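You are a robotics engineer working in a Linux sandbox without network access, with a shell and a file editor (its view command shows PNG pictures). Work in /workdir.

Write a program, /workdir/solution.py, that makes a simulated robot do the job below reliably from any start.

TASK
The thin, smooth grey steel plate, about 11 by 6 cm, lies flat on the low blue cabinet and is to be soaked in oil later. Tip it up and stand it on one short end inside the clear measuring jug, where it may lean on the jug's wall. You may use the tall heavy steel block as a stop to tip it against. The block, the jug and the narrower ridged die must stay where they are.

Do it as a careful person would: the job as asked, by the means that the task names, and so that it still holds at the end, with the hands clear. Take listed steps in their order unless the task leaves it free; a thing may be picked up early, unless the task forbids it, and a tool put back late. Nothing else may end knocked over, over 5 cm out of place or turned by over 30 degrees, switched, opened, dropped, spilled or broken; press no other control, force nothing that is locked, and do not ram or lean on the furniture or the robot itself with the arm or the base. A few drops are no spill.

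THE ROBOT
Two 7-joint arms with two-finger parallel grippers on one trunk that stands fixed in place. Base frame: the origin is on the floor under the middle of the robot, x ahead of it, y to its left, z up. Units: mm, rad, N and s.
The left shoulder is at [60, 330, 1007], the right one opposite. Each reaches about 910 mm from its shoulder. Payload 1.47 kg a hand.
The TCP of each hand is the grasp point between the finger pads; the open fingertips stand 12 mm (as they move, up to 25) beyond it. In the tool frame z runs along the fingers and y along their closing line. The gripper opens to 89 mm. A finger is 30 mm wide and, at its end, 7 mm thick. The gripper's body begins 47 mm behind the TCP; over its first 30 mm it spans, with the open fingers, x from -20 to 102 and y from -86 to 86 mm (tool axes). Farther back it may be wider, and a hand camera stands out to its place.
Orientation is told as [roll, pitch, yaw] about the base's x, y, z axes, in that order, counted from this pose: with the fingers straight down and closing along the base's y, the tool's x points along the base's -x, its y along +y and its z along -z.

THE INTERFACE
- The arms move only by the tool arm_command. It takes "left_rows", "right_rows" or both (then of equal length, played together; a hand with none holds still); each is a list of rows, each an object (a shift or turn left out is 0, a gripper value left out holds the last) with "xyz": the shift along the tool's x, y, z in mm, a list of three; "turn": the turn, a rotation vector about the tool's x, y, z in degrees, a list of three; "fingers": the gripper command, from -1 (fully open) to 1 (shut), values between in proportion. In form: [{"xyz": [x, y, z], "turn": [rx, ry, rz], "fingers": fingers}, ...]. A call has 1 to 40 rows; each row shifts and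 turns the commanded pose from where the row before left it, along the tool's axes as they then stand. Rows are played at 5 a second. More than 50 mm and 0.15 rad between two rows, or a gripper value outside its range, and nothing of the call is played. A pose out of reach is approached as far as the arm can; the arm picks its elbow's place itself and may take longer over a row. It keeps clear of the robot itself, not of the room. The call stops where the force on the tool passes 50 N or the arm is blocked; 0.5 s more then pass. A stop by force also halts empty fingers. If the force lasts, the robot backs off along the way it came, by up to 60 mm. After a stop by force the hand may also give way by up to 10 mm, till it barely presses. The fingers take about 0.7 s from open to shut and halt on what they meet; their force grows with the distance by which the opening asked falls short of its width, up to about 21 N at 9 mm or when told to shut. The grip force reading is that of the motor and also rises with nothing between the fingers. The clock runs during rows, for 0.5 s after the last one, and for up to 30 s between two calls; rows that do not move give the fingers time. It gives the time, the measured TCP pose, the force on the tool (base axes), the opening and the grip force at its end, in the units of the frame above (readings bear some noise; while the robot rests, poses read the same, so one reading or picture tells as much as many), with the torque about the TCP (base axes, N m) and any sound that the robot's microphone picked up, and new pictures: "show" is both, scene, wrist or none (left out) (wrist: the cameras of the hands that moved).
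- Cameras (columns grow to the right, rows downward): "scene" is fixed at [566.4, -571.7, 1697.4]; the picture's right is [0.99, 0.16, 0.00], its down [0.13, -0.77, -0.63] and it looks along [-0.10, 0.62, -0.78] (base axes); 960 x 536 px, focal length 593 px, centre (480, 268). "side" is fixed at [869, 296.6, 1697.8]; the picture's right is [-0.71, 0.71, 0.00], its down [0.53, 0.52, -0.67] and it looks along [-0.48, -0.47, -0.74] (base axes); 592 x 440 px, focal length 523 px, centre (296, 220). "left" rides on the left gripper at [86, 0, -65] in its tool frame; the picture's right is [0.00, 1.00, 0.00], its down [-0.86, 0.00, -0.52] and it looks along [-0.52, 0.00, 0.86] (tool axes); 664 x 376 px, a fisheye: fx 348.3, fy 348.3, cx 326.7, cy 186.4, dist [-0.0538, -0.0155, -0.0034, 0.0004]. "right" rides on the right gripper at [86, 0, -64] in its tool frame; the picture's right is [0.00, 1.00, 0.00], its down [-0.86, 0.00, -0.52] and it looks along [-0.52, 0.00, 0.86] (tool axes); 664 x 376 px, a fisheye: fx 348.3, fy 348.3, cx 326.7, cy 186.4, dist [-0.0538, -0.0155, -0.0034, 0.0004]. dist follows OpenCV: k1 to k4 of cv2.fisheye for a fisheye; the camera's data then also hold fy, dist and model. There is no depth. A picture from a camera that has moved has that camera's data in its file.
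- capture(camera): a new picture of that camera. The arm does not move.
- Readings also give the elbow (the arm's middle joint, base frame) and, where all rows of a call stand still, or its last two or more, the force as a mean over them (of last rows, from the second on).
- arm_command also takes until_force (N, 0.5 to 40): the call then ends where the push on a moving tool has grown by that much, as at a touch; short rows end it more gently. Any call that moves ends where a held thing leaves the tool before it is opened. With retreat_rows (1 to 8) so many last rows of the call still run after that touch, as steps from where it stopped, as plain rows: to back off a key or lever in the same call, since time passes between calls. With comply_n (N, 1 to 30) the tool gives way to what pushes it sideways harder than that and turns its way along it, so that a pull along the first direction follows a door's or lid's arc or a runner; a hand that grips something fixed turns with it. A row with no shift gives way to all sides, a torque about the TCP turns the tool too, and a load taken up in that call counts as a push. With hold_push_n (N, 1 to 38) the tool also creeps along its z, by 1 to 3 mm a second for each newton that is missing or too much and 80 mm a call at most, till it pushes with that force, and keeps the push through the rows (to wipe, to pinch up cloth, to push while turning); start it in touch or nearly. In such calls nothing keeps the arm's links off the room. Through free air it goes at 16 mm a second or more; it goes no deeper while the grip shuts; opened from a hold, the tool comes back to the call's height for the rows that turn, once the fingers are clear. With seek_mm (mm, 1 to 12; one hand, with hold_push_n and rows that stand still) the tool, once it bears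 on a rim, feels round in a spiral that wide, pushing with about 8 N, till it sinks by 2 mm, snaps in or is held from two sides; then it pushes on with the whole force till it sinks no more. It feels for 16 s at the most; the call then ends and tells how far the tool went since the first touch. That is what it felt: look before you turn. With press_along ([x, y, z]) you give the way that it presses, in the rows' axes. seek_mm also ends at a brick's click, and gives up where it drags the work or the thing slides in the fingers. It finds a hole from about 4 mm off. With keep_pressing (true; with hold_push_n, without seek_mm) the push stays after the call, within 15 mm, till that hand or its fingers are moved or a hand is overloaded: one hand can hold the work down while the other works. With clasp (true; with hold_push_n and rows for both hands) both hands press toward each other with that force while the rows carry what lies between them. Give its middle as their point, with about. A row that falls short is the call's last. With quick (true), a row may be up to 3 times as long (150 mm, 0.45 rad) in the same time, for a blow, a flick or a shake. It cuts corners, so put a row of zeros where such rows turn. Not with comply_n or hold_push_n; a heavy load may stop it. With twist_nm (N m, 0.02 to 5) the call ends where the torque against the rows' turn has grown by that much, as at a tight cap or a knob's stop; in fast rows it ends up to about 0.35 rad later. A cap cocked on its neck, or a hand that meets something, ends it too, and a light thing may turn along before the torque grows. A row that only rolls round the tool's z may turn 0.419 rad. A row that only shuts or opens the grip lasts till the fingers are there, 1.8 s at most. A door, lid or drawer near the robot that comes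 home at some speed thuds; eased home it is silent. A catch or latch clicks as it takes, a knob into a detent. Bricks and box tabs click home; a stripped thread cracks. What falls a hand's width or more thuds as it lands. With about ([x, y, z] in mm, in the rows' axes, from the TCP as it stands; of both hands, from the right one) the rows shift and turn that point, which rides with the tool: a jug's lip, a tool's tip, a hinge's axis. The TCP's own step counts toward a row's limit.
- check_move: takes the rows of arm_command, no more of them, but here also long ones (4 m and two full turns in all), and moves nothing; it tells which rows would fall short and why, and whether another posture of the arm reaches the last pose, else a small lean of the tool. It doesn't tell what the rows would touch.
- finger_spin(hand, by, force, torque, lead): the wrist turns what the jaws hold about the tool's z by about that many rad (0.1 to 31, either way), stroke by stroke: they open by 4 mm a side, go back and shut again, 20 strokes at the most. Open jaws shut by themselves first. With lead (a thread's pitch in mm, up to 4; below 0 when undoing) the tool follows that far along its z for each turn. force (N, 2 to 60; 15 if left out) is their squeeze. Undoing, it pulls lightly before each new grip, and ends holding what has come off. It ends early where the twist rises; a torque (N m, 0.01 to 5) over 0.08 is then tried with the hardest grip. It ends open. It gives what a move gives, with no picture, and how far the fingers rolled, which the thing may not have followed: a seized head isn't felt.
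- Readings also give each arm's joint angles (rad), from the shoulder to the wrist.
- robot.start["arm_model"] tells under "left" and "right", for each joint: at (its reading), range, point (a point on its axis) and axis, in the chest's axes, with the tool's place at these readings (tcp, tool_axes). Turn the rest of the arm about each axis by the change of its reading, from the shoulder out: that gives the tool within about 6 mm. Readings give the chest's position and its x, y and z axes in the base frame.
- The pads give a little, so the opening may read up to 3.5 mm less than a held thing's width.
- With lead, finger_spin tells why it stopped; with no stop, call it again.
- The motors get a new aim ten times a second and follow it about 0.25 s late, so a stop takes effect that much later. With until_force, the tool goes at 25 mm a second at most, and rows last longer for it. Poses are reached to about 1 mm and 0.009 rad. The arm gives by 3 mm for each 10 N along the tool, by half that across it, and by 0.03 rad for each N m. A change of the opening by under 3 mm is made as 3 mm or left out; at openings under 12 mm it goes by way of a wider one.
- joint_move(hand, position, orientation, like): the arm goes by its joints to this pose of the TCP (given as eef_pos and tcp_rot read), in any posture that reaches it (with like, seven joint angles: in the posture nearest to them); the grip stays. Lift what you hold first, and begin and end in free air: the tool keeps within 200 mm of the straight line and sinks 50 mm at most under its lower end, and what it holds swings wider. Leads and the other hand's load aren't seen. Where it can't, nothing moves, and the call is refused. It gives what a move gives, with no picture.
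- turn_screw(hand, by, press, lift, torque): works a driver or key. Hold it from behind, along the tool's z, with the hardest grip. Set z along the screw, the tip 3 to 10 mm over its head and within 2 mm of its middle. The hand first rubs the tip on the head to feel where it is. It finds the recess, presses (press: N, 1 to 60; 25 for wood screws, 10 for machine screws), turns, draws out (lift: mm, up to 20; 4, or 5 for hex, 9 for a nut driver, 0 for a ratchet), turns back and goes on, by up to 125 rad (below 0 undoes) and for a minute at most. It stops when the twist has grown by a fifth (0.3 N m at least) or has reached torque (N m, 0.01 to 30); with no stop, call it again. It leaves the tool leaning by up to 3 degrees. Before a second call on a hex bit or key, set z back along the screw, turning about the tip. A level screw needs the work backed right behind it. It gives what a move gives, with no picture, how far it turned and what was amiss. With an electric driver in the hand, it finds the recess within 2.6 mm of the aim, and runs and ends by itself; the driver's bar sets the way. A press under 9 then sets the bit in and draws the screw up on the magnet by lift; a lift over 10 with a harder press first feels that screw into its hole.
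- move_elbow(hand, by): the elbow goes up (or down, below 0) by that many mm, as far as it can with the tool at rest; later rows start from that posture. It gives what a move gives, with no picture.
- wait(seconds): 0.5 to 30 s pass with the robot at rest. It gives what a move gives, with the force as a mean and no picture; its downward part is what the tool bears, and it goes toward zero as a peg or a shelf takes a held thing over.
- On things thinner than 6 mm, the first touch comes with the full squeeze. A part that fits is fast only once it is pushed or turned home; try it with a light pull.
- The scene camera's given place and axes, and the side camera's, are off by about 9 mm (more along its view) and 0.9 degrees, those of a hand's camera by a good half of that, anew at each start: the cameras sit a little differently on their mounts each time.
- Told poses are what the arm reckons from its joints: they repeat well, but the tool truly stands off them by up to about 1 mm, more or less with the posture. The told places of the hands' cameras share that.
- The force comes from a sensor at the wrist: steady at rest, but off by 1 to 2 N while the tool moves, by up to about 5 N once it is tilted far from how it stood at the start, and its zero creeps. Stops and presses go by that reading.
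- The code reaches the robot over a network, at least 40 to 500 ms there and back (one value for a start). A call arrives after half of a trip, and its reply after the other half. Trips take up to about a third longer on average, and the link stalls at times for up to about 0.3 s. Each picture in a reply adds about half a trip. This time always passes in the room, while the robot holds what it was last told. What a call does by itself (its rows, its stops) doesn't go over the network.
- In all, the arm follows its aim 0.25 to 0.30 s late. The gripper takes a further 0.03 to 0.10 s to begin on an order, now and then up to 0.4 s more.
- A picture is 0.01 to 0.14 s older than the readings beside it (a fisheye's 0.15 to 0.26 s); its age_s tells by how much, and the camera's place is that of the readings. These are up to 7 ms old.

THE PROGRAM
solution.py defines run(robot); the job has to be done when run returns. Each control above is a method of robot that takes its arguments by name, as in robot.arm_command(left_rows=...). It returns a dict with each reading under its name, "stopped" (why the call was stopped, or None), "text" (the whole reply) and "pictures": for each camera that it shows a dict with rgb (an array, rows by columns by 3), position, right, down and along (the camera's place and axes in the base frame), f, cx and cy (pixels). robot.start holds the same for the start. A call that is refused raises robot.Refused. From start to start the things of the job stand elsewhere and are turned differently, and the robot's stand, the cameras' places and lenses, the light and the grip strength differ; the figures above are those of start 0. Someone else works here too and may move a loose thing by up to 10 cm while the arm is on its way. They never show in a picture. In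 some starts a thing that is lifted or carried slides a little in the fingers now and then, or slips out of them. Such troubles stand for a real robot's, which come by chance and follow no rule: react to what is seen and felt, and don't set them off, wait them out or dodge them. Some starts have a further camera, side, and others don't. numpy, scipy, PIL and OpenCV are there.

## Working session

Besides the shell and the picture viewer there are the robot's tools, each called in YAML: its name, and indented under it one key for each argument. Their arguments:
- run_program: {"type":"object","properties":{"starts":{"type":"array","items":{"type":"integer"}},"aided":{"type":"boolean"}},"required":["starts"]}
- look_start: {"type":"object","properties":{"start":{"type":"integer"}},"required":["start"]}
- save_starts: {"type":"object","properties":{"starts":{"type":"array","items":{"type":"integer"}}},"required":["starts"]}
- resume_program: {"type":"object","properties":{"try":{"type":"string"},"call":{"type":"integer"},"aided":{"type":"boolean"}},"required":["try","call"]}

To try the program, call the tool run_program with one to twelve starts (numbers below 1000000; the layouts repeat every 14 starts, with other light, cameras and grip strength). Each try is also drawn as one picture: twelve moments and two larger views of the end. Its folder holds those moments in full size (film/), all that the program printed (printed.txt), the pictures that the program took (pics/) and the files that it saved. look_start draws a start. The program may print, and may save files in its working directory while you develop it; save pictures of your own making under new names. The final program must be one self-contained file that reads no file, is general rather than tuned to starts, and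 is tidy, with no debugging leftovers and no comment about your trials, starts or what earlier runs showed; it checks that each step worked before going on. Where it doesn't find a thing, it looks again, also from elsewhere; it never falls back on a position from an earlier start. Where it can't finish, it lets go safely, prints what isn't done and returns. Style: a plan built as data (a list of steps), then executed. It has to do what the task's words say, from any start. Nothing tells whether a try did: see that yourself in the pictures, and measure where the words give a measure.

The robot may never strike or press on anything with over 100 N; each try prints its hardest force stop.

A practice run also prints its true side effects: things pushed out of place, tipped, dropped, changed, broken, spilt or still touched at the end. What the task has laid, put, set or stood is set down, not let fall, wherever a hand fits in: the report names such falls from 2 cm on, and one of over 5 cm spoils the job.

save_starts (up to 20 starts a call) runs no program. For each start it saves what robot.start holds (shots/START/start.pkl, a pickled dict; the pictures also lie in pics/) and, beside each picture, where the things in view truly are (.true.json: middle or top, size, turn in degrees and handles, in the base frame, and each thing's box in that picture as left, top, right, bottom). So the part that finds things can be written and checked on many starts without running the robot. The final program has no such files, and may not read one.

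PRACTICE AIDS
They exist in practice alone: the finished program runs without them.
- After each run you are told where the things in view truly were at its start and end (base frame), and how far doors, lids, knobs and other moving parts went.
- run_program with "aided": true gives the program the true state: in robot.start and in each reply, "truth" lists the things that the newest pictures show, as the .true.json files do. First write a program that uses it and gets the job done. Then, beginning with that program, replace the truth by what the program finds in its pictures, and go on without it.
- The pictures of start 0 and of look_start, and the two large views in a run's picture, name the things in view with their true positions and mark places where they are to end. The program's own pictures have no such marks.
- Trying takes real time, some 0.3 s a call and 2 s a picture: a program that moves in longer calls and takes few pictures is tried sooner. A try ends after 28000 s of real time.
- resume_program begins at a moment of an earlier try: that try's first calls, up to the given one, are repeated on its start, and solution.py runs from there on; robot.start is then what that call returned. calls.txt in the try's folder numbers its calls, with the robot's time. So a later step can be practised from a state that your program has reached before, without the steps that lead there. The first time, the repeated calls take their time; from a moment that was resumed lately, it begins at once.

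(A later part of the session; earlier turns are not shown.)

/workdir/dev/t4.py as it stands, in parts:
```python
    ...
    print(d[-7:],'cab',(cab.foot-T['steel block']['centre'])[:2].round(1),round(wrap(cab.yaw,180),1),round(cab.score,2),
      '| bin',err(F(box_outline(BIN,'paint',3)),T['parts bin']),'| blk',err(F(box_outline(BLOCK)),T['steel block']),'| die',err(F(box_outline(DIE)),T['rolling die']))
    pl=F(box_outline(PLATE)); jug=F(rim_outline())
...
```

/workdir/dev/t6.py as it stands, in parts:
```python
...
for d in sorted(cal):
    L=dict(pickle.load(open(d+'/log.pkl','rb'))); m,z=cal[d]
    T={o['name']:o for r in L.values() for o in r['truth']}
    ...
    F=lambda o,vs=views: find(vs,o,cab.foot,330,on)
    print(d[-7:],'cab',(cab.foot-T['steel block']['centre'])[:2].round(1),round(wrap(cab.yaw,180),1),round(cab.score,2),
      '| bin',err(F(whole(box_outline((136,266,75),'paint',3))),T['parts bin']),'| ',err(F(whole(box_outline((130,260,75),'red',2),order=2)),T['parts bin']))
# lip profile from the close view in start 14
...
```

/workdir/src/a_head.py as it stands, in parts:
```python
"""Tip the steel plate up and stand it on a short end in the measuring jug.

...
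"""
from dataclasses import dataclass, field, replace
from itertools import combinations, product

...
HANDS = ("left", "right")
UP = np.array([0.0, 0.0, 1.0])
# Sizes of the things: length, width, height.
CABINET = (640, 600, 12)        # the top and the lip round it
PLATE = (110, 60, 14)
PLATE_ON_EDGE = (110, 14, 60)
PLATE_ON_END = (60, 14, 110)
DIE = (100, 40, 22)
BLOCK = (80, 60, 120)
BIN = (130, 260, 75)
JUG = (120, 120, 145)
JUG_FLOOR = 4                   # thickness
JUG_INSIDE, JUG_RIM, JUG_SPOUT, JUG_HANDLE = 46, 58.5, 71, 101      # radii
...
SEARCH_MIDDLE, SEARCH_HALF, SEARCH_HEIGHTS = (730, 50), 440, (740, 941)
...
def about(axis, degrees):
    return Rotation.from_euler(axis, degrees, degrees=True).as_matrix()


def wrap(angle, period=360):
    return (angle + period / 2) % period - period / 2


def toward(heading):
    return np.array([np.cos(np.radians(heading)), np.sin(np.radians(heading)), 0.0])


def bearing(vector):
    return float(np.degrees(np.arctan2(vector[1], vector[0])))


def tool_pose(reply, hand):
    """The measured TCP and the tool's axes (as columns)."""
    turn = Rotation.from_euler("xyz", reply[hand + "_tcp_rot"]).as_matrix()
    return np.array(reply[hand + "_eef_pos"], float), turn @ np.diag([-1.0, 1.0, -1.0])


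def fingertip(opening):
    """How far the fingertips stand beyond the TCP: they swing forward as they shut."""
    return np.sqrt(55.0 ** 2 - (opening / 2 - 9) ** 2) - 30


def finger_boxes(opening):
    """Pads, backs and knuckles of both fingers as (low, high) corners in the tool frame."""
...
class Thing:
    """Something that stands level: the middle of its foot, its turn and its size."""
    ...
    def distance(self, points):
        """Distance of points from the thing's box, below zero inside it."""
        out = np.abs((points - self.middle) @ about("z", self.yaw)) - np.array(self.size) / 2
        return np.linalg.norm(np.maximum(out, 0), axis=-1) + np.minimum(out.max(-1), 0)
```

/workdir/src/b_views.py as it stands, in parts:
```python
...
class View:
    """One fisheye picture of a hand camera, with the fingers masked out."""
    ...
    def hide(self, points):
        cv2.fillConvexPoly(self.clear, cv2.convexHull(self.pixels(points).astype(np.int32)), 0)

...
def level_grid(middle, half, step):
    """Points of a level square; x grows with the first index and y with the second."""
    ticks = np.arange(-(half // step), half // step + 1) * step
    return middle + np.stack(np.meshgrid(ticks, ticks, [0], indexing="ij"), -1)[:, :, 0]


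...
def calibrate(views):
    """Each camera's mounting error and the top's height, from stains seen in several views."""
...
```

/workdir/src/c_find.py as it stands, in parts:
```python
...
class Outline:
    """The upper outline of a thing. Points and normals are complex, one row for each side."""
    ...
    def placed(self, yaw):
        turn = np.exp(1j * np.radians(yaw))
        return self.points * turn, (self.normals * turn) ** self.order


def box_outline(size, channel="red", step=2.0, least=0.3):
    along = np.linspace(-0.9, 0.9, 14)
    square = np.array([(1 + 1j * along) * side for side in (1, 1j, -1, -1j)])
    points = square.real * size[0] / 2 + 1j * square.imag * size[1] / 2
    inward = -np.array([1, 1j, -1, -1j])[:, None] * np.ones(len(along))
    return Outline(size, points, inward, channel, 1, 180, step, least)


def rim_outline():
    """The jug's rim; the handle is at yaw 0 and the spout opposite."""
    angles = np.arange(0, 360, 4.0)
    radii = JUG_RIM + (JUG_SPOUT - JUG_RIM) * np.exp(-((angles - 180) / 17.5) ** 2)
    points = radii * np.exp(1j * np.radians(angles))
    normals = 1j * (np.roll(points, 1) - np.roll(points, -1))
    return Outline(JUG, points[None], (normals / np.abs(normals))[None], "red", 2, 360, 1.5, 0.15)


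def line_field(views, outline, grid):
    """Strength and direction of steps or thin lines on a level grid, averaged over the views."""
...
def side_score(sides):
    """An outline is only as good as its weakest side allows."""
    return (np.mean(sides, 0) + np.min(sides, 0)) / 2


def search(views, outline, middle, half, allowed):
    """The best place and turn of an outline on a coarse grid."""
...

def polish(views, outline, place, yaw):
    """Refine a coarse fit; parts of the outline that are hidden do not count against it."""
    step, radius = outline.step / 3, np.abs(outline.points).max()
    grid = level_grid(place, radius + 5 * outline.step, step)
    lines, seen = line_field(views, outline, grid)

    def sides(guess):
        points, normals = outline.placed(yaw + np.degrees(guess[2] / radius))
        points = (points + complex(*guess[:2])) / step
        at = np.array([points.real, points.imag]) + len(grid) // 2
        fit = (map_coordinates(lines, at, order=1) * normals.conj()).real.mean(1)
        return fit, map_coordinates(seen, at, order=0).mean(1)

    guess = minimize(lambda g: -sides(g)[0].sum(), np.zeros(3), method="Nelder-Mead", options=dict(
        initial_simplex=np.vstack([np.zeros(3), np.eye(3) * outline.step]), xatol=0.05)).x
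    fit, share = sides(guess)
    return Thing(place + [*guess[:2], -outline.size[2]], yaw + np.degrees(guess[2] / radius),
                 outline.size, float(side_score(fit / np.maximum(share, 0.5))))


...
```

```bash
cd /workdir; python3 - <<'EOF'
p='/workdir/src/a_head.py'; s=open(p).read()
s=s.replace("CABINET = (640, 600, 12) ","CABINET = (624, 580, 14) ").replace("BIN = (130, 260, 75)","BIN = (136, 266, 75)")
s=s.replace("from dataclasses import dataclass, field, replace\nfrom itertools import combinations, product","from dataclasses import dataclass, replace\nfrom functools import cache\nfrom itertools import combinations, islice, product")
s=s.replace('''        return np.linalg.norm(np.maximum(out, 0), axis=-1) + np.minimum(out.max(-1), 0)
''','''        return np.linalg.norm(np.maximum(out, 0), axis=-1) + np.minimum(out.max(-1), 0)

    def inset(self, points):
        """How far inside the thing's footprint points lie, seen from above."""
        local = ((points - self.foot) @ about("z", self.yaw))[..., :2]
        return (np.array(self.size[:2]) / 2 - np.abs(local)).min(-1)
''')
open(p,'w').write(s)
p='/workdir/src/c_find.py'; s=open(p).read()
s=s.replace('''def box_outline(size, channel="red", step=2.0, least=0.3):
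    along = np.linspace(-0.9, 0.9, 14)
    square = np.array([(1 + 1j * along) * side for side in (1, 1j, -1, -1j)])
    points = square.real * size[0] / 2 + 1j * square.imag * size[1] / 2
    inward = -np.array([1, 1j, -1, -1j])[:, None] * np.ones(len(along))
    return Outline(size, points, inward, channel, 1, 180, step, least)
''','''def box_outline(size, channel, step, least, sides=4):
    """With sides=1 the rectangle is scored as a whole, so that one side may be hidden."""
    outward = np.repeat([1, 1j, -1, -1j], 14).reshape(sides, -1)
    square = outward * (1 + 1j * np.tile(np.linspace(-0.9, 0.9, 14), 4).reshape(sides, -1))
    points = square.real * size[0] / 2 + 1j * square.imag * size[1] / 2
    return Outline(size, points, -outward, channel, 1, 180, step, least)
''').replace('"red", 2, 360, 1.5, 0.15)\n','''"red", 2, 360, 1.5, 0.4)


OUTLINES = {outline.size: outline for outline in (
    box_outline(CABINET, "paint", 5, 0.3, sides=1),
    box_outline(BIN, "paint", 3, 0.5, sides=1),
    box_outline(BLOCK, "red", 2, 0.35),
    box_outline(DIE, "red", 2, 0.5),
    box_outline(PLATE, "red", 2, 0.55),
    box_outline(PLATE_ON_EDGE, "red", 2, 0.6),
    box_outline(PLATE_ON_END, "red", 2, 0.6),
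    rim_outline())}
''')
i=s.index("def polish")
s=s[:i]+'''def polish(views, thing):
    """Refine a thing's place and turn, and score it by the parts of its outline in sight."""
    outline = OUTLINES[thing.size]
    step, radius = outline.step / 3, np.abs(outline.points).max()
    grid = level_grid(thing.top, radius + 5 * outline.step, step)
    lines, seen = line_field(views, outline, grid)

    def sides(guess):
        points, normals = outline.placed(thing.yaw + np.degrees(guess[2] / radius))
        points = (points + complex(*guess[:2])) / step
        at = np.array([points.real, points.imag]) + len(grid) // 2
        fit = (map_coordinates(lines, at, order=1) * normals.conj()).real.mean(1)
        return fit, map_coordinates(seen, at, order=0).mean(1)

    simplex = np.vstack([np.zeros(3), np.eye(3) * outline.step])
    guess = minimize(lambda g: -sides(g)[0].sum(), simplex[0], method="Nelder-Mead",
                     options=dict(initial_simplex=simplex, xatol=0.05)).x
    fit, share = sides(guess)
    in_sight = share > 0.3
    enough = in_sight.mean() > 0.7 and share.mean() > 0.4
    return Thing(thing.foot + [*guess[:2], 0], thing.yaw + np.degrees(guess[2] / radius), thing.size,
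                 float(side_score(fit[in_sight] / share[in_sight])) if enough else 0.0)


def find(views, size, around, half, allowed=lambda points: np.ones(points.shape[:-1], bool)):
    """The thing of this size that stands within a square round a point, or None."""
    top, yaw = search(views, OUTLINES[size], around + UP * size[2], half, allowed)
    thing = polish(views, Thing(top - UP * size[2], yaw, size))
    if DEBUG: print('    find', size, thing.foot.round(1), round(thing.yaw, 1), round(thing.score, 2))
    return thing if thing.score >= OUTLINES[size].least else None


def find_again(view, thing):
    """A known thing in a single picture: where it was, or else up to 13 cm away."""
    again = polish([view], thing)
    if DEBUG: print('    again', thing.size, (again.foot - thing.foot).round(1), round(again.yaw - thing.yaw, 1), round(again.score, 2))
    if again.score < SURE:
        again = find([view], thing.size, thing.foot, 130)
    return again if again and again.score >= SURE else None


def find_all(views, height):
    """The cabinet and what stands on it, by name; things not seen are left out."""
    cabinet = find(views, CABINET, np.array([*SEARCH_MIDDLE, height]), 150)
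    if cabinet is None:
        return None, {}

    def on_cabinet(size, apart_from=None):
        def allowed(points):
            apart = apart_from is None or jug_distance(apart_from, points) > 0
            return (cabinet.inset(points) > 0) & apart
        return find(views, size, cabinet.foot, max(CABINET) / 2 + 20, allowed)

    things = {name: on_cabinet(size) for name, size in
              (("jug", JUG), ("block", BLOCK), ("die", DIE), ("bin", BIN))}
    plates = [on_cabinet(size, things["jug"]) for size in (PLATE, PLATE_ON_EDGE, PLATE_ON_END)]
    if things["jug"]:
        plates.append(find(views, PLATE_ON_END, things["jug"].foot + UP * JUG_FLOOR, 40))
    things["plate"] = max(filter(None, plates), key=lambda plate: plate.score, default=None)
    return cabinet, {name: thing for name, thing in things.items() if thing}


'''
s=s.replace("    rim_outline())}\n","    rim_outline())}\nSURE = 0.7      # the score asked of a find in a single picture\n")
open(p,'w').write(s)
EOF
cat > src/d_model.py <<'EOF'
# ---------------------------------------------------------------- the hand among the things
# A pose is [x, y, z, heading, lean, spin]: the TCP, the direction in which the fingers lean
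# away from straight down, by how much, and the turn about them (0: the camera is on top).

HAND_BOXES = [((-20, -50, -85), (20, 50, -47)),       # palm
              ((-37, -56, -150), (37, 56, -85)),      # body
              ((-58, -20, -130), (-37, 20, -82)),     # box on its back
              ((66, -22, -85), (102, 22, -47)),       # camera
              ((37, -8, -125), (75, 8, -85)),         # its stalk
              ((-48, -48, -215), (48, 48, -150))]     # flange
WRIST_BACK, WRIST_ASIDE, WRIST_RADIUS = 247, 76, 50   # the wrist joint, from the TCP
ARM_REACH = 638                                       # shoulder to wrist, short of stretched
WIDE_OPEN = 88
MARGIN = 4


def axes_of(pose):
    heading, lean, spin = pose[3:]
    return Rotation.from_euler("ZYZ", [heading, 180 - lean, spin + 180], degrees=True).as_matrix()


def pose_with(point, at, heading, lean, spin=0):
    """The pose that brings a point of the tool frame to a place."""
    pose = np.array([0, 0, 0, heading, lean, spin], float)
    pose[:3] = at - axes_of(pose) @ point
    return pose


def shifted(pose, shift):
    return pose + [*shift, 0, 0, 0]


def backed(pose, by):
    return shifted(pose, -by * axes_of(pose)[:, 2])


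def densify(path, stride, turn):
    """Poses along a path, after its first, at most so many mm and degrees apart."""
    poses = []
    for a, b in zip(path, path[1:]):
        heading, lean, spin = b[3:] - a[3:]
        cosines = np.cos(np.radians([a[4], b[4]]))
        angle = np.sqrt(heading ** 2 + lean ** 2 + spin ** 2 - 2 * min(heading * spin * cosines))
        count = max(1, int(np.ceil(max(np.linalg.norm(b[:3] - a[:3]) / stride, angle / turn))))
        poses += list(np.linspace(a, b, count + 1)[1:])
    return poses


def box_points(low, high, spacing=18):
    """Points over the surface of a box."""
    ticks = [np.linspace(a, b, 1 + int(np.ceil((b - a) / spacing))) for a, b in zip(low, high)]
    points = np.array(list(product(*ticks)))
    return points[(np.isclose(points, low) | np.isclose(points, high)).any(1)]


@cache
def hand_points(opening):
    """The hand as points of the tool frame, and the radius that goes with each."""
    points = np.vstack([box_points(*box) for box in HAND_BOXES + finger_boxes(opening)])
    wrist = np.array([WRIST_ASIDE * toward(a) - UP * WRIST_BACK for a in range(0, 360, 30)])
    return np.vstack([points, wrist]), np.repeat([0, WRIST_RADIUS], [len(points), len(wrist)])


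def jug_distance(jug, points):
    """Distance from the jug with its spout and handle, taken as solid and a little larger."""
    local = points - jug.foot
    body = np.maximum(np.hypot(local[..., 0], local[..., 1]) - JUG[0] / 2, local[..., 2] - JUG[2])
    across = Thing(jug.foot + toward(jug.yaw) * (JUG_HANDLE - JUG_SPOUT) / 2, jug.yaw,
                   (JUG_HANDLE + JUG_SPOUT, 26, JUG[2]))
    return np.minimum(body, across.distance(points)) - 8


@dataclass(frozen=True)
class Load:
    """The plate as it sits in the fingers, in the tool frame."""
    middle: np.ndarray
    axes: np.ndarray
    size: tuple

    @classmethod
    def gripped(cls, plate, pose):
        axes = axes_of(pose)
        return cls((plate.middle - pose[:3]) @ axes, axes.T @ about("z", plate.yaw), plate.size)

    @property
    def width(self):
        return self.size[np.abs(self.axes[1]).argmax()]

    @property
    def points(self):
        half = np.array(self.size) / 2
        return self.middle + box_points(-half, half) @ self.axes.T

    def over(self, place, gap, heading, lean, spin=0):
        """The pose that holds the plate's middle over a place, its lowest corner a gap above."""
        rise = axes_of([0, 0, 0, heading, lean, spin])[2] @ self.axes
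        return pose_with(self.middle, place + UP * (gap + np.abs(rise) @ self.size / 2), heading, lean, spin)

    def rested(self, pose, height):
        """The plate once it is let go from this pose onto a support of this height."""
        axes = axes_of(pose) @ self.axes
        upright = np.abs(axes[2]).argmax()
        short, long = sorted({0, 1, 2} - {upright}, key=lambda k: self.size[k])
        middle = pose[:3] + axes_of(pose) @ self.middle
        return Thing(np.array([*middle[:2], height]), bearing(axes[:, long]),
                     (self.size[long], self.size[short], self.size[upright]))


@dataclass
class Scene:
    """What is known of the cabinet and the things on it, and where the shoulders are."""
    shoulders: dict
    cabinet: Thing = None
    things: dict = None

    @property
    def height(self):
        return self.cabinet.foot[2]

    def with_plate(self, plate):
        return replace(self, things={**self.things, "plate": plate})

    def plate_in_jug(self):
        offset = self.things["plate"].foot - self.things["jug"].foot
        return self.things["plate"].size == PLATE_ON_END and np.hypot(*offset[:2]) < JUG_INSIDE

    def nearer_hand(self, place):
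        return min(HANDS, key=lambda hand: np.linalg.norm(place - self.shoulders[hand]))

    def outward(self, hand, place):
        return bearing(place - self.shoulders[hand])

    def reaches(self, hand, pose):
        offset, along = pose[:3] - self.shoulders[hand], axes_of(pose)[:, 2]
        aside = np.linalg.norm(np.cross(offset, along))
        return np.hypot(offset @ along - WRIST_BACK, aside - WRIST_ASIDE) <= ARM_REACH

    def distance(self, points, ignore=()):
        """Distance of points from the cabinet's lip and from the things on the cabinet."""
        gaps = [np.maximum(self.cabinet.inset(points) - 5, points[..., 2] - self.cabinet.top[2])]
        gaps += [jug_distance(thing, points) if name == "jug" else thing.distance(points)
                 for name, thing in self.things.items() if name not in ignore]
        return np.min(gaps, 0)

    def passable(self, hand, path, opening, load=None, ignore=(), margin=MARGIN):
        """Whether a path is in reach and the hand, with its load, keeps clear along it."""
        poses = [path[0], *densify(path, 20, 12)]
        if not all(self.reaches(hand, pose) for pose in poses):
            return False
        points, radii = hand_points(opening)
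        if load:
            points, ignore = np.vstack([points, load.points]), (*ignore, "plate")
            radii = np.pad(radii, (0, len(points) - len(radii)))
        points = np.array([pose[:3] + points @ axes_of(pose).T for pose in poses])
        return ((points[..., 2] - radii).min() > self.height - 0.5
                and (self.distance(points, ignore) - radii).min() >= margin)

    def route(self, hand, start, goal, opening):
        """Waypoints for an empty hand: out from among the things, then straight or over them."""
        def raised(pose):
            pose = shifted(pose, UP * max(0, self.height + 260 - pose[2]))
            while not self.reaches(hand, pose):
                pose = shifted(pose, -10 * toward(self.outward(hand, pose[:3])))
            return pose

        out = [] if self.passable(hand, [start], opening, margin=20) else [backed(start, 80)]
        start = (out or [start])[0]
        for via in ([], [raised(start)], [raised(goal)]):
            if self.passable(hand, [start, *via, goal], opening, margin=15):
                return [*out, *via, goal]
        return [*out, raised(start), raised(goal), goal]

    def spots(self, room):
        """Places on the cabinet with at least this much room round them, and the room at each."""
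        places = level_grid(self.cabinet.foot, max(CABINET) / 2, 20).reshape(-1, 3)
        rooms = self.distance(places, ignore=["plate"])
        keep = (rooms >= room) & (self.cabinet.inset(places) >= room)
        return places[keep], np.minimum(rooms, self.cabinet.inset(places))[keep]


EOF
cat > src/e_plan.py <<'EOF'
# ---------------------------------------------------------------- planning

SURVEY = [{"left": [600, 270, 1220, -80, 50, 0], "right": [600, -190, 1200, 80, 50, 0]},
          {"left": [700, 200, 1190, -10, 33, 0], "right": [680, -130, 1170, 10, 33, 0]},
          {"left": [540, 150, 1220, -20, 18, 0], "right": [540, -130, 1170, 20, 18, 0]}]
REST = {"left": np.array([430, 340, 1230, -10, 20, 0.0]), "right": np.array([430, -340, 1230, 10, 20, 0.0])}

TIP_LEAN = 50           # a half turn of the hand at this lean swaps level and upright
CARRY_GAP = 32          # under the plate while it is carried over the cabinet
RIM_GAP = 28            # under the plate while it is carried over the jug's rim
TIP_GAP = 2             # under the fingertips when they are beside the lying plate
FACE_OPENING, LET_GO_OPENING = 50, 27


@dataclass(frozen=True)
class Step:
    """One action of a hand. Each action is a method of Worker that checks its own outcome."""
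    action: str
    hand: str
    path: tuple = ()
    opening: float = None
    thing: str = None
    tolerance: float = None
    height: float = None


@dataclass(frozen=True)
class Grip:
    hand: str
    pose: np.ndarray
    opening: float
    stand_off: float
    load: Load

    @property
    def ready(self):
        return backed(self.pose, self.stand_off)

    def fits(self, scene):
        return (scene.passable(self.hand, [self.ready, self.pose], self.opening)
                and scene.passable(self.hand, [self.pose], self.load.width, ignore=["plate"]))


def lying_grips(scene, hand, lean):
    """Grips across the middle of the lying plate, the fingers leaning along its length."""
    plate = scene.things["plate"]
    outward = scene.outward(hand, plate.foot)
    for turn in sorted((wrap(plate.yaw + half - outward) for half in (0, 180)), key=abs):
        heading = outward + turn
        if plate.size == PLATE:
            behind = toward(heading) * 15 * max(0, 1 - lean / 47)
            pose = pose_with([-15, 0, fingertip(PLATE[1])], plate.foot - behind + UP * TIP_GAP, heading, lean)
        else:
            pose = pose_with([0, 0, 26], plate.middle, heading, lean)
        load = Load.gripped(plate, pose)
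        for opening in (WIDE_OPEN, 76) if plate.size == PLATE else (FACE_OPENING,):
            grip = Grip(hand, pose, opening, 100, load)
            if abs(turn) < 125 and grip.fits(scene):
                yield grip
                break


def rim_clearance(lean):
    """How high above the TCP the lowest edge of the leaning hand's body is."""
    cos, sin = np.cos(np.radians(lean)), np.sin(np.radians(lean))
    return min(45 * cos - 10 * sin, 47 * cos - 20 * sin, 82 * cos - 58 * sin)


def standing_grips(scene, hand):
    """Grips on the faces of the standing plate with which it can be set down in the jug.

    They are as upright as the reach allows and as deep as the jug's rim allows.
    """
    plate, jug = scene.things["plate"], scene.things["jug"]
    outward = scene.outward(hand, plate.foot)
    heading = outward + wrap(plate.yaw - outward, 180)
    for lean in range(15, 51, 5):
        cos, sin = np.cos(np.radians(lean)), np.sin(np.radians(lean))
        above = JUG[2] - JUG_FLOOR - PLATE[0] + MARGIN - rim_clearance(lean)
        above = min(above, 25 * cos + 15 * sin - 16)
        pose = np.array([*(plate.top + UP * above - toward(heading) * 14 * sin), heading, lean, 0])
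        grip = Grip(hand, pose, FACE_OPENING, 70, Load.gripped(plate, pose))
        if (grip.fits(scene) and column(scene, hand, grip.load, plate.foot, heading, lean)
                and jug_column(scene, hand, grip.load, lean)):
            yield grip


def column(scene, hand, load, place, heading, lean, low=0):
    """Poses that raise the upright plate over a place till it clears the jug's rim, or None.

    Higher up the hand leans further where it could not reach otherwise.
    """
    poses = []
    for gap in np.linspace(low, JUG[2] + RIM_GAP, 6):
        most = 0 if gap == low else 4 + gap / 9
        tilted = (load.over(place, gap, heading, lean + tilt) for tilt in np.arange(0, most + 1))
        poses.append(next((pose for pose in tilted if scene.reaches(hand, pose)), None))
    return None if any(pose is None for pose in poses) else poses


def jug_column(scene, hand, load, lean):
    jug = scene.things["jug"]
    poses = column(scene, hand, load, jug.foot, scene.outward(hand, jug.foot), lean, JUG_FLOOR)
    return poses if poses and scene.passable(hand, poses, LET_GO_OPENING, ignore=["jug", "plate"]) else None


def carry_path(scene, grip, place, heading, lean, spin):
    """Lift, carry low while turning to the given angles, and come to rest on a place; or None."""
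    start, lifted = scene.things["plate"].foot, []
    for part in np.linspace(0, 1, 9):
        angles = grip.pose[3:] + part * ([heading, lean, spin] - grip.pose[3:])
        lifted.append(grip.load.over(start + part * (place - start), CARRY_GAP, *angles))
    rest = grip.load.over(place, 0, heading, lean, spin)
    then = scene.with_plate(grip.load.rested(rest, scene.height))
    if (then.passable(grip.hand, [rest, backed(rest, 100)], grip.opening)
            and scene.passable(grip.hand, [*lifted, rest], grip.load.width, grip.load)):
        return lifted, rest
    return None


def approach_steps(scene, poses, hand, ready, opening):
    """Send the other hand to rest, bring this one before the plate, and look."""
    other, = set(HANDS) - {hand}
    return [Step("move", other, scene.route(other, poses[other], REST[other], WIDE_OPEN)),
            Step("move", hand, scene.route(hand, poses[hand], ready, opening), opening),
            Step("look", hand, thing="plate", tolerance=3)]


def take_steps(scene, poses, grip):
    return approach_steps(scene, poses, grip.hand, grip.ready, grip.opening) + [
        Step("move", grip.hand, [backed(grip.pose, 60)]),
        Step("creep", grip.hand, [grip.pose]),
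        Step("look", grip.hand, thing="plate", tolerance=7),
        Step("grip", grip.hand)]


def move_plate_steps(scene, poses, grip, lifted, rest):
    hand = grip.hand
    return take_steps(scene, poses, grip) + [
        Step("lift", hand, lifted[:1]),
        Step("move", hand, lifted[1:]),
        Step("set_down", hand, [rest]),
        Step("let_go", hand, opening=grip.opening, height=scene.height),
        Step("move", hand, [backed(rest, 100)])]


def tip_plans(scene, poses):
    """Tip the lying plate onto a short end, at a free spot where it can be taken to the jug."""
    plate, jug = scene.things["plate"], scene.things["jug"]
    hand, taker = scene.nearer_hand(plate.foot), scene.nearer_hand(jug.foot)
    across = 90 if plate.size == PLATE else 0
    choices = []
    for place, room in zip(*scene.spots(60)):
        cost = (2 * max(0, 130 - room) + 1.5 * max(0, 150 - jug_distance(jug, place))
                + 0.3 * np.linalg.norm(place - plate.foot) + 0.3 * np.linalg.norm(place - jug.foot))
        for turn in range(-60, 61, 15):
            heading = scene.outward(hand, place) + turn
            askew = wrap(heading + across - scene.outward(taker, place), 180)
            choices.append((cost + (turn ** 2 + 2 * askew ** 2) / 60, place, heading))
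    choices.sort(key=lambda choice: choice[0])
    for grip in lying_grips(scene, hand, TIP_LEAN):
        for _, place, heading in choices[:800]:
            standing = scene.with_plate(Thing(place, heading + across, PLATE_ON_END))
            first = 180 if heading > scene.outward(hand, place) else -180
            paths = [carry_path(scene, grip, place, heading, 90 - TIP_LEAN, spin) for spin in (first, -first)]
            if any(paths) and next(standing_grips(standing, taker), None):
                yield from (move_plate_steps(scene, poses, grip, *path) for path in paths if path)


def fetch_plans(scene, poses):
    """Lay the plate down again at a free spot where the grip for tipping it fits."""
    plate = scene.things["plate"]
    hand = scene.nearer_hand(plate.foot)
    places, rooms = scene.spots(75)
    costs = 2 * np.maximum(0, 130 - rooms) + 0.5 * np.linalg.norm(places - plate.foot, axis=1)
    for lean in (20, 30, 40, 60):
        for grip, place, turn in product(lying_grips(scene, hand, lean), places[costs.argsort()], (0, 30, -30)):
            heading = scene.outward(hand, place) + turn
            laid = scene.with_plate(Thing(place, heading, plate.size))
            path = next(lying_grips(laid, hand, TIP_LEAN), None) and carry_path(scene, grip, place, heading, lean, 0)
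            if path:
                yield move_plate_steps(scene, poses, grip, *path)


def rake_plans(scene, poses):
    """Draw a plate that no grip fits into the open, with the fingertips behind it."""
    plate, opening = scene.things["plate"], 30
    hand = scene.nearer_hand(plate.foot)
    outward = scene.outward(hand, plate.foot)
    sides = sorted(range(4), key=lambda side: abs(wrap(plate.yaw + 90 * side - outward)))
    for pull, side, lean in product((70, 35), sides, range(15, 56, 10)):
        heading = outward + wrap(plate.yaw + 90 * side - outward)
        hook = plate.size[side % 2] / 2 + min(plate.size[2], 30) * np.tan(np.radians(lean))
        behind, end = (pose_with([-15, 0, fingertip(opening)], plate.foot + toward(heading) * by + UP * TIP_GAP,
                                 heading, lean) for by in (hook + 7, hook - pull))
        above = shifted(behind, UP * 45)
        ready = backed(above, 70)
        drawn = replace(plate, foot=plate.foot - toward(heading) * pull)
        outline = drawn.middle + Load(0, about("z", drawn.yaw), drawn.size).points
        if (scene.distance(outline, ignore=["plate"]).min() > 10
                and scene.passable(hand, [ready, above, behind], opening)
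                and scene.passable(hand, [behind, end], opening, ignore=["plate"])):
            clear = shifted(end, toward(heading) * 8 + UP * 45)
            yield approach_steps(scene, poses, hand, ready, opening) + [
                Step("move", hand, [above]),
                Step("creep", hand, [behind]),
                Step("rake", hand, [end]),
                Step("move", hand, [clear, backed(clear, 70)]),
                Step("follow", hand, thing="plate")]


def jug_steps(scene, hand, load, pose):
    """Carry the upright plate from this pose over the rim and set it down in the jug; or None."""
    lean = np.degrees(np.arccos(abs(load.axes[2, 2])))
    down = jug_column(scene, hand, load, lean)
    held = load.rested(pose, scene.height)
    up = column(scene, hand, load, held.foot, pose[3], lean)
    if not (down and up and scene.passable(hand, [up[-1], down[-1]], load.width, load)):
        return None
    up = [higher for higher in up if higher[2] > pose[2] + 10]
    hover, entered, low, floor = down[-1], down[-3], down[1], down[0]
    short = max(0, scene.things["jug"].top[2] + MARGIN - floor[2] - rim_clearance(lean))
    return [Step("move", hand, [*up, hover]),
            Step("look", hand, thing="jug", tolerance=3),
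            Step("creep", hand, [down[-2], entered]),
            Step("move", hand, [down[2], low]),
            Step("set_down", hand, [floor]) if short < 1 else Step("lower", hand, [shifted(floor, UP * short)]),
            Step("let_go", hand, opening=LET_GO_OPENING, height=scene.height + JUG_FLOOR),
            Step("move", hand, down[1:]),
            Step("follow", hand, thing="plate")]


def insert_plans(scene, poses):
    """Take the standing plate by its faces and set it down in the jug."""
    hand = scene.nearer_hand(scene.things["jug"].foot)
    for grip in standing_grips(scene, hand):
        lifted = grip.load.over(scene.things["plate"].foot, CARRY_GAP, *grip.pose[3:])
        steps = jug_steps(scene, hand, grip.load, lifted)
        if steps:
            yield take_steps(scene, poses, grip) + [Step("lift", hand, [lifted])] + steps


def stages(scene):
    """The ways to go on from the plate's present state, the most direct first."""
    if scene.things["plate"].size == PLATE_ON_END:
        return [insert_plans]
    return [tip_plans, fetch_plans, rake_plans]


EOF
cat > src/f_work.py <<'EOF'
# ---------------------------------------------------------------- doing

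class Trouble(Exception):
    """A step's check failed: the rest of the plan is void and the cabinet is surveyed anew."""


class Changed(Trouble):
    """A thing was seen somewhere else than planned for; planning anew is enough."""


class Worker:
    """Plays steps on the robot and keeps track of what they did to the scene."""

    def __init__(self, robot):
        self.robot, self.reply = robot, robot.start
        chest, axes = np.array(robot.start["chest position"]), np.array(robot.start["chest axes"])
        self.scene = Scene({hand: chest + robot.start["arm_model"][hand]["point"][0] @ axes for hand in HANDS})
        self.aims = {hand: np.array(SURVEY[0][hand], float) for hand in HANDS}
        self.first_views = [View(robot.start, hand) for hand in HANDS]
        self.mounts = self.height = None
        self.holder = self.load = None
        self.trail = []                     # the poses passed since the plate was gripped

    # ---- moving

    def pose(self, hand):
        """The measured pose, its angles wound like those last aimed at."""
        tcp, axes = tool_pose(self.reply, hand)
        aim = self.aims[hand]
        lean = np.degrees(np.arccos(np.clip(-axes[2, 2], -1, 1)))
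        heading = aim[3] + wrap(bearing(axes[:, 2]) - aim[3]) * (lean > 3)
        spin = bearing(axes[:, 0] @ axes_of([0, 0, 0, heading, lean, 0]))
        return np.array([*tcp, heading, lean, aim[5] + wrap(spin - aim[5])])

    def poses(self):
        return {hand: self.pose(hand) for hand in HANDS}

    def rows(self, hand, poses):
        (tcp, axes), rows = tool_pose(self.reply, hand), []
        for pose in poses:
            turn = Rotation.from_matrix(axes.T @ axes_of(pose)).as_rotvec(degrees=True)
            rows.append({"xyz": ((pose[:3] - tcp) @ axes).tolist(), "turn": turn.tolist()})
            tcp, axes = pose[:3], axes_of(pose)
        return rows

    def command(self, rows, **options):
        self.reply = self.robot.arm_command(**{hand + "_rows": part for hand, part in rows.items()}, **options)
        if DEBUG: debug_reply(self, rows, options)

    def play(self, paths, stride, turn=7.5, opening=None, **options):
        """Move hands along their paths together. Tells why the move was stopped, if it was."""
        tracks = {hand: densify([self.pose(hand), *path], stride, turn) for hand, path in paths.items()}
        for first in range(0, max(map(len, tracks.values())), 38):
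            parts = {hand: track[first:first + 38] or track[-1:] for hand, track in tracks.items()}
            count = max(map(len, parts.values())) + (0 if options else 2)
            rows = {hand: (self.rows(hand, part) + [{}] * count)[:count] for hand, part in parts.items()}
            if opening is not None:
                rows = {hand: [{**row, "fingers": 1 - opening / 44} for row in part] for hand, part in rows.items()}
            self.command(rows, **options)
            for hand, part in parts.items():
                self.note_progress(hand, part)
            if self.load and self.reply[self.holder + "_opening"] < self.load.width - 6:
                self.holder = self.load = None
                raise Trouble("the plate slipped out of the fingers")
            if self.reply["stopped"]:
                return self.reply["stopped"]
        return None

    def note_progress(self, hand, poses):
        """Remember how far along these poses the hand got."""
        tcp, axes = tool_pose(self.reply, hand)
        gaps = [np.linalg.norm(pose[:3] - tcp) + 50 * np.linalg.norm(axes_of(pose) - axes) for pose in poses]
        passed = poses[:np.argmin(gaps) + 1]
        self.aims[hand] = passed[-1]
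        if hand == self.holder:
            self.trail += passed

    def arrive(self, hand, goal, stopped):
        tcp, axes = tool_pose(self.reply, hand)
        if stopped or np.linalg.norm(tcp - goal[:3]) > 6 or np.linalg.norm(axes - axes_of(goal)) > 0.06:
            raise Trouble(f"the {hand} hand did not arrive: {stopped or 'it fell short'}")

    def playable(self, steps):
        """Whether the arm that handles the plate can follow the whole plan."""
        hand = steps[-1].hand
        path = [self.pose(hand)] + [pose for step in steps if step.hand == hand for pose in step.path]
        reply = self.robot.check_move(**{hand + "_rows": self.rows(hand, densify(path, 400, 45))[:40]})
        if DEBUG: print('  check', reply["text"][:200])
        return "fall short" not in reply["text"]

    def view(self, hand):
        self.command({hand: [{}] * 2}, show="wrist")
        view = View(self.reply, hand, self.mounts[hand])
        if hand == self.holder:
            tcp, axes = tool_pose(self.reply, hand)
            view.hide(tcp + self.load.points @ axes.T)
        return view

    # ---- the actions that steps name

    def move(self, step):
        there = np.abs(np.array(step.path) - self.pose(step.hand)).max() < 2 and step.opening is None
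        if not there:
            stride = 30 if step.hand == self.holder else 42
            self.arrive(step.hand, step.path[-1], self.play({step.hand: step.path}, stride, opening=step.opening))

    def creep(self, step):
        """Move slowly where nothing should be touched."""
        self.arrive(step.hand, step.path[-1], self.play({step.hand: step.path}, 10, until_force=5))

    def look(self, step):
        """Check that the step's thing, and what else is in sight, is where the plan has it."""
        view, changes = self.view(step.hand), []
        for name, thing in self.scene.things.items():
            if name == "plate" and self.load:
                continue
            seen = find_again(view, thing)
            if seen is None and name == step.thing:
                raise Trouble(f"the {name} is no longer in sight")
            if seen and displacement(thing, seen) > (step.tolerance if name == step.thing else 15):
                self.scene.things[name] = seen
                changes.append(f"the {name} is {displacement(thing, seen):.0f} mm from where it was taken to be")
        if changes:
            raise Changed("; ".join(changes))

    def follow(self, step):
        """See where the step's thing has come to be."""
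        seen = find_again(self.view(step.hand), self.scene.things[step.thing])
        if seen is None:
            raise Trouble(f"the {step.thing} is not in sight where it was left")
        self.scene.things[step.thing] = seen

    def grip(self, step):
        pose = self.pose(step.hand)
        load = Load.gripped(self.scene.things["plate"], pose)
        self.command({step.hand: [{"fingers": 1}]})
        opening = self.reply[step.hand + "_opening"]
        if not -4 < opening - load.width < 2.5:
            self.command({step.hand: [{"fingers": 1 - min(load.width + 30, WIDE_OPEN) / 44}]})
            raise Trouble(f"the fingers shut to {opening:.0f} mm, not to {load.width} mm")
        self.holder, self.load, self.trail = step.hand, load, [pose]

    def lift(self, step):
        self.arrive(step.hand, step.path[-1], self.play({step.hand: step.path}, 12))

    def set_down(self, step):
        """Lower the plate until it bears on its support twice at the same height."""
        hand, rest = step.hand, step.path[-1]
        touched = np.inf
        for _ in range(4):
            if not self.play({hand: [shifted(rest, -UP * 7)]}, 4, until_force=3.5):
                break
            before, touched = touched, self.pose(hand)[2]
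            if before - touched < 1.5:
                return
        raise Trouble("the plate found no support where it was lowered")

    def lower(self, step):
        """Lower the plate as far as the hand fits in; a touch may end that sooner."""
        self.play({step.hand: step.path}, 4, until_force=3.5)

    def let_go(self, step):
        self.command({step.hand: [{"fingers": 1 - step.opening / 44}]})
        if self.reply[step.hand + "_opening"] < self.load.width + 4:
            raise Trouble("the fingers did not open")
        self.scene.things["plate"] = self.load.rested(self.pose(step.hand), step.height)
        self.holder = self.load = None

    def rake(self, step):
        self.arrive(step.hand, step.path[-1], self.play({step.hand: step.path}, 10, until_force=25))

    # ---- the job

    def execute(self, steps):
        for step in steps:
            if DEBUG: print(' step', step.action, step.hand, [p.round().astype(int).tolist() for p in step.path[-1:]])
            getattr(self, step.action)(step)

    def withdraw(self):
        """Put a held plate back the way it came, and take both hands clear."""
        if self.load:
            hand, home = self.holder, self.trail[0]
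            back = [pose for pose in self.trail[::-1] if pose[2] > home[2] + 25] or [self.pose(hand)]
            self.execute([Step("move", hand, back),
                          Step("set_down", hand, [home]),
                          Step("let_go", hand, opening=min(self.load.width + 30, WIDE_OPEN), height=self.height)])
        if self.scene.things:
            self.execute([Step("move", hand, self.scene.route(hand, pose, REST[hand], WIDE_OPEN))
                          for hand, pose in self.poses().items()])

    def survey(self):
        """Find everything afresh; if something is missing, look once more from other places."""
        self.withdraw()
        views, self.first_views = self.first_views, []
        for shift in ([0, 0, 0], [-50, 0, -60]):
            for station in SURVEY:
                goals = {hand: shifted(np.array(pose, float), shift) for hand, pose in station.items()}
                stopped = self.play({hand: [goal] for hand, goal in goals.items()}, 42, opening=WIDE_OPEN)
                for hand, goal in goals.items():
                    self.arrive(hand, goal, stopped)
                self.command({hand: [{}] * 2 for hand in HANDS}, show="wrist")
                views += [View(self.reply, hand, self.mounts[hand] if self.mounts else (0,) * 6) for hand in HANDS]
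            if self.mounts is None:
                self.mounts, self.height = calibrate(views) or (None, None)
            cabinet, things = find_all(views, self.height) if self.mounts else (None, {})
            missing = sorted({"plate", "jug", "block", "die"} - set(things))
            if not missing:
                break
            views = views if self.mounts is None else []
        if {"plate", "jug"} & set(missing):
            raise Trouble("not found: " + ", ".join(missing))
        self.scene.cabinet, self.scene.things = cabinet, things

    def plan(self):
        """The steps of the next stage."""
        scene, poses = self.scene, self.poses()
        if self.load:
            steps = jug_steps(scene, self.holder, self.load, poses[self.holder])
            plans = [steps] if steps else []
        else:
            plans = (steps for stage in stages(scene) for steps in islice(stage(scene, poses), 8))
        for steps in plans:
            if self.playable(steps):
                return steps
        raise Trouble("no way was found to go on from here")


def displacement(before, after):
    """How far a thing has moved; a box's turn counts by the way that its ends went."""
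    turn = 0 if before.size == JUG else np.radians(wrap(after.yaw - before.yaw, 180))
    return max(np.linalg.norm(after.foot - before.foot), abs(turn) * 100)


def run(robot):
    worker = Worker(robot)
    surveyed, troubles, done = False, 0, False
    for _ in range(40):
        try:
            if not surveyed:
                worker.survey()
                surveyed = True
            done = worker.load is None and worker.scene.plate_in_jug()
            if done or troubles > 7:
                break
            worker.execute(worker.plan())
        except Changed as change:
            print(f"Planning anew: {change}.")
        except (Trouble, robot.Refused) as trouble:
            print(f"Looking again: {trouble}.")
            surveyed, troubles = False, troubles + 1
            if troubles > 7:
                break
    try:
        worker.withdraw()
    except (Trouble, robot.Refused) as trouble:
        print(f"The hands could not be taken clear: {trouble}.")
    print("The plate stands in the jug." if done else "Not done: the plate does not stand in the jug.")
EOF
cat > dev/debug.py <<'EOF'

import pickle, time
DEBUG = True
LOG = []
def debug_reply(w, rows, options):
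    r = w.reply
    LOG.append((list(rows), options, r))
    for h in rows:
        t = {o['name']: o for o in r.get('truth') or []}.get('steel plate') if options.get('show') else None
        print('   >', r['time'], h[0], len(rows[h]), r[h + '_eef_pos'], 'F', r[h + '_wrist_force'], 'op', r[h + '_opening'], 'q', np.round(r[h + '_joint angles'], 1).tolist(), (r['stopped'] or '')[:110], (t['centre'], t['yaw'], t['tilt']) if t else '', [l for l in r['text'].split('\n') if 'sound' in l or 'hear' in l] or '')
_run = run
def run(robot):
    LOG.clear(); LOG.append((['left', 'right'], {'show': 'start'}, robot.start))
    try:
        _run(robot)
    finally:
        pickle.dump(LOG, open('log.pkl', 'wb'))
EOF
cat > dev/build.sh <<'EOF'
#!/bin/bash
# build.sh debug [extra.py] | build.sh final
cd /workdir
if [ "$1" = final ]; then cat src/[a-f]_*.py | grep -v "if DEBUG:" > solution.py
else cat src/[a-f]_*.py dev/debug.py $2 > solution.py; fi
python3 -m py_compile solution.py && wc -l solution.py
EOF
chmod +x dev/build.sh; dev/build.sh debug
cat > dev/t7.py <<'EOF'
import pickle,time,json,sys
exec(open('/workdir/solution.py').read())
np.set_printoptions(suppress=True,linewidth=200)
def layouts():
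    import glob
    out={}
    for d in sorted(glob.glob('/workdir/runs/00[45]_start*')):
        L=dict(pickle.load(open(d+'/log.pkl','rb'))); T={o['name']:o for r in L.values() for o in r['truth']}
        f=lambda n,s,off=0:Thing(np.array([*T[n]['centre'][:2],840.])-off*toward(T[n]['yaw']),T[n]['yaw'],s)
        th=dict(plate=f('steel plate',PLATE),jug=f('oil jug',JUG,14),block=f('steel block',BLOCK),die=f('rolling die',DIE),bin=f('parts bin',BIN))
        out[int(d.split('start')[1])%14]=(Thing(th['block'].foot+[205,-145,0],0,CABINET),th)
    return out
import os
if not os.path.exists('/workdir/dev/lay.pkl'): pickle.dump({k:(vars(c),{n:vars(t) for n,t in th.items()}) for k,(c,th) in layouts().items()},open('/workdir/dev/lay.pkl','wb'))
LAY={k:(Thing(**c),{n:Thing(**t) for n,t in th.items()}) for k,(c,th) in pickle.load(open('/workdir/dev/lay.pkl','rb')).items()}
SH={'left':np.array([60,330,1007.]),'right':np.array([60,-330,1007.])}
def simulate(sc,verbose=True):
    poses={h:REST[h] for h in HANDS}; out=[]
    for k in range(6):
        t=time.time()
        for st in stages(sc):
            steps=next(st(sc,poses),None)
            if steps: break
        else: out.append('FAIL'); break
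        P=[s.path[-1] for s in steps if s.action in('creep','set_down','lower','rake')]
        out.append('%s(%.1fs) '%(st.__name__[:-6],time.time()-t)+(' '.join(str(p.round().astype(int).tolist()) for p in (P[0],P[-1])) if verbose else ''))
        if st is insert_plans: break
        if st is rake_plans:
            d=(P[-1]-P[0])[:3]; d*= 1-7/np.linalg.norm(d); sc=sc.with_plate(replace(sc.things['plate'],foot=sc.things['plate'].foot+d))
        else: sc=sc.with_plate(Load.gripped(sc.things['plate'],P[0]).rested(P[-1],840))
    return out
if __name__=='__main__':
    for k in sorted(LAY): print(k,*simulate(Scene(SH,*LAY[k])),sep=' | ')
EOF
python3 dev/t7.py
```

```text
1104 solution.py
0 | fetch(0.1s) [737, -203, 867, -34, 20, 0] [763, -135, 867, 15, 20, 0] | tip(0.1s) [759, -137, 867, 15, 50, 0] [751, -149, 901, 45, 40, 180] | insert(0.0s) [759, -129, 962, -45, 40, 0] [530, 34, 966, -32, 40, 0]
1 | tip(0.1s) [722, -151, 867, -64, 50, 0] [694, -12, 901, 57, 40, 180] | insert(0.0s) [702, 7, 945, -33, 15, 0] [721, 254, 949, -7, 15, 0]
2 | tip(0.1s) [749, -100, 867, 68, 50, 0] [734, 18, 901, 58, 40, 180] | insert(0.0s) [742, 37, 945, -32, 15, 0] [802, 302, 949, -2, 15, 0]
3 | fetch(0.1s) [783, -154, 867, -20, 20, 0] [743, -86, 867, 20, 20, 0] | tip(0.1s) [739, -87, 867, 20, 50, 0] [752, -100, 901, 49, 40, 180] | insert(0.0s) [760, -80, 954, -41, 30, 0] [571, 44, 958, -29, 30, 0]
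4 | tip(0.1s) [733, -94, 867, -4, 50, 0] [743, -61, 901, 52, 40, 180] | insert(0.0s) [750, -41, 951, -38, 25, 0] [772, 179, 955, -12, 25, 0]
5 | fetch(0.1s) [707, -130, 867, -10, 20, 0] [724, -116, 867, 48, 20, 0] | tip(0.1s) [721, -120, 867, 48, 50, 0] [721, -134, 901, 78, 40, 180] | insert(0.0s) [721, -114, 945, -12, 15, 0] [498, -2, 949, 37, 15, 0]
6 | rake(0.1s) [807, -124, 871, 35, 25, 0] [773, -148, 871, 35, 25, 0] | fetch(0.1s) [739, -170, 867, -55, 20, 0] [743, -135, 867, 16, 20, 0] | tip(0.1s) [739, -137, 867, 16, 50, 0] [731, -149, 901, 46, 40, 180] | insert(0.0s) [739, -129, 958, -44, 35, 0] [681, 91, 962, -21, 35, 0]
7 | tip(0.1s) [782, -148, 867, 46, 50, 0] [771, -139, 901, 46, 40, 180] | insert(0.1s) [778, -118, 962, -44, 45, 0] [749, 62, 972, -21, 45, 0]
8 | tip(0.1s) [761, -155, 867, 72, 50, 0] [772, -120, 901, 47, 40, 180] | insert(0.0s) [778, -99, 962, -43, 40, 0] [679, 59, 966, -24, 40, 0]
9 | tip(0.1s) [695, -152, 867, 0, 50, 0] [713, -81, 901, 52, 40, 180] | insert(0.1s) [720, -61, 951, -38, 25, 0] [846, 233, 955, -7, 25, 0]
10 | tip(0.1s) [703, -106, 867, 81, 50, 0] [733, -51, 901, 53, 40, 180] | insert(0.0s) [741, -32, 948, -37, 20, 0] [663, 155, 952, -16, 20, 0]
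11 | fetch(0.1s) [679, -106, 867, -57, 20, 0] [703, -76, 867, 22, 20, 0] | tip(0.1s) [699, -77, 867, 22, 50, 0] [693, -91, 901, 52, 40, 180] | insert(0.0s) [701, -72, 948, -38, 20, 0] [807, 210, 952, -9, 20, 0]
12 | FAIL
13 | tip(0.1s) [756, -111, 867, 58, 50, 0] [732, -100, 901, 50, 40, 180] | insert(0.0s) [740, -81, 951, -40, 25, 0] [721, 126, 955, -17, 25, 0]
```

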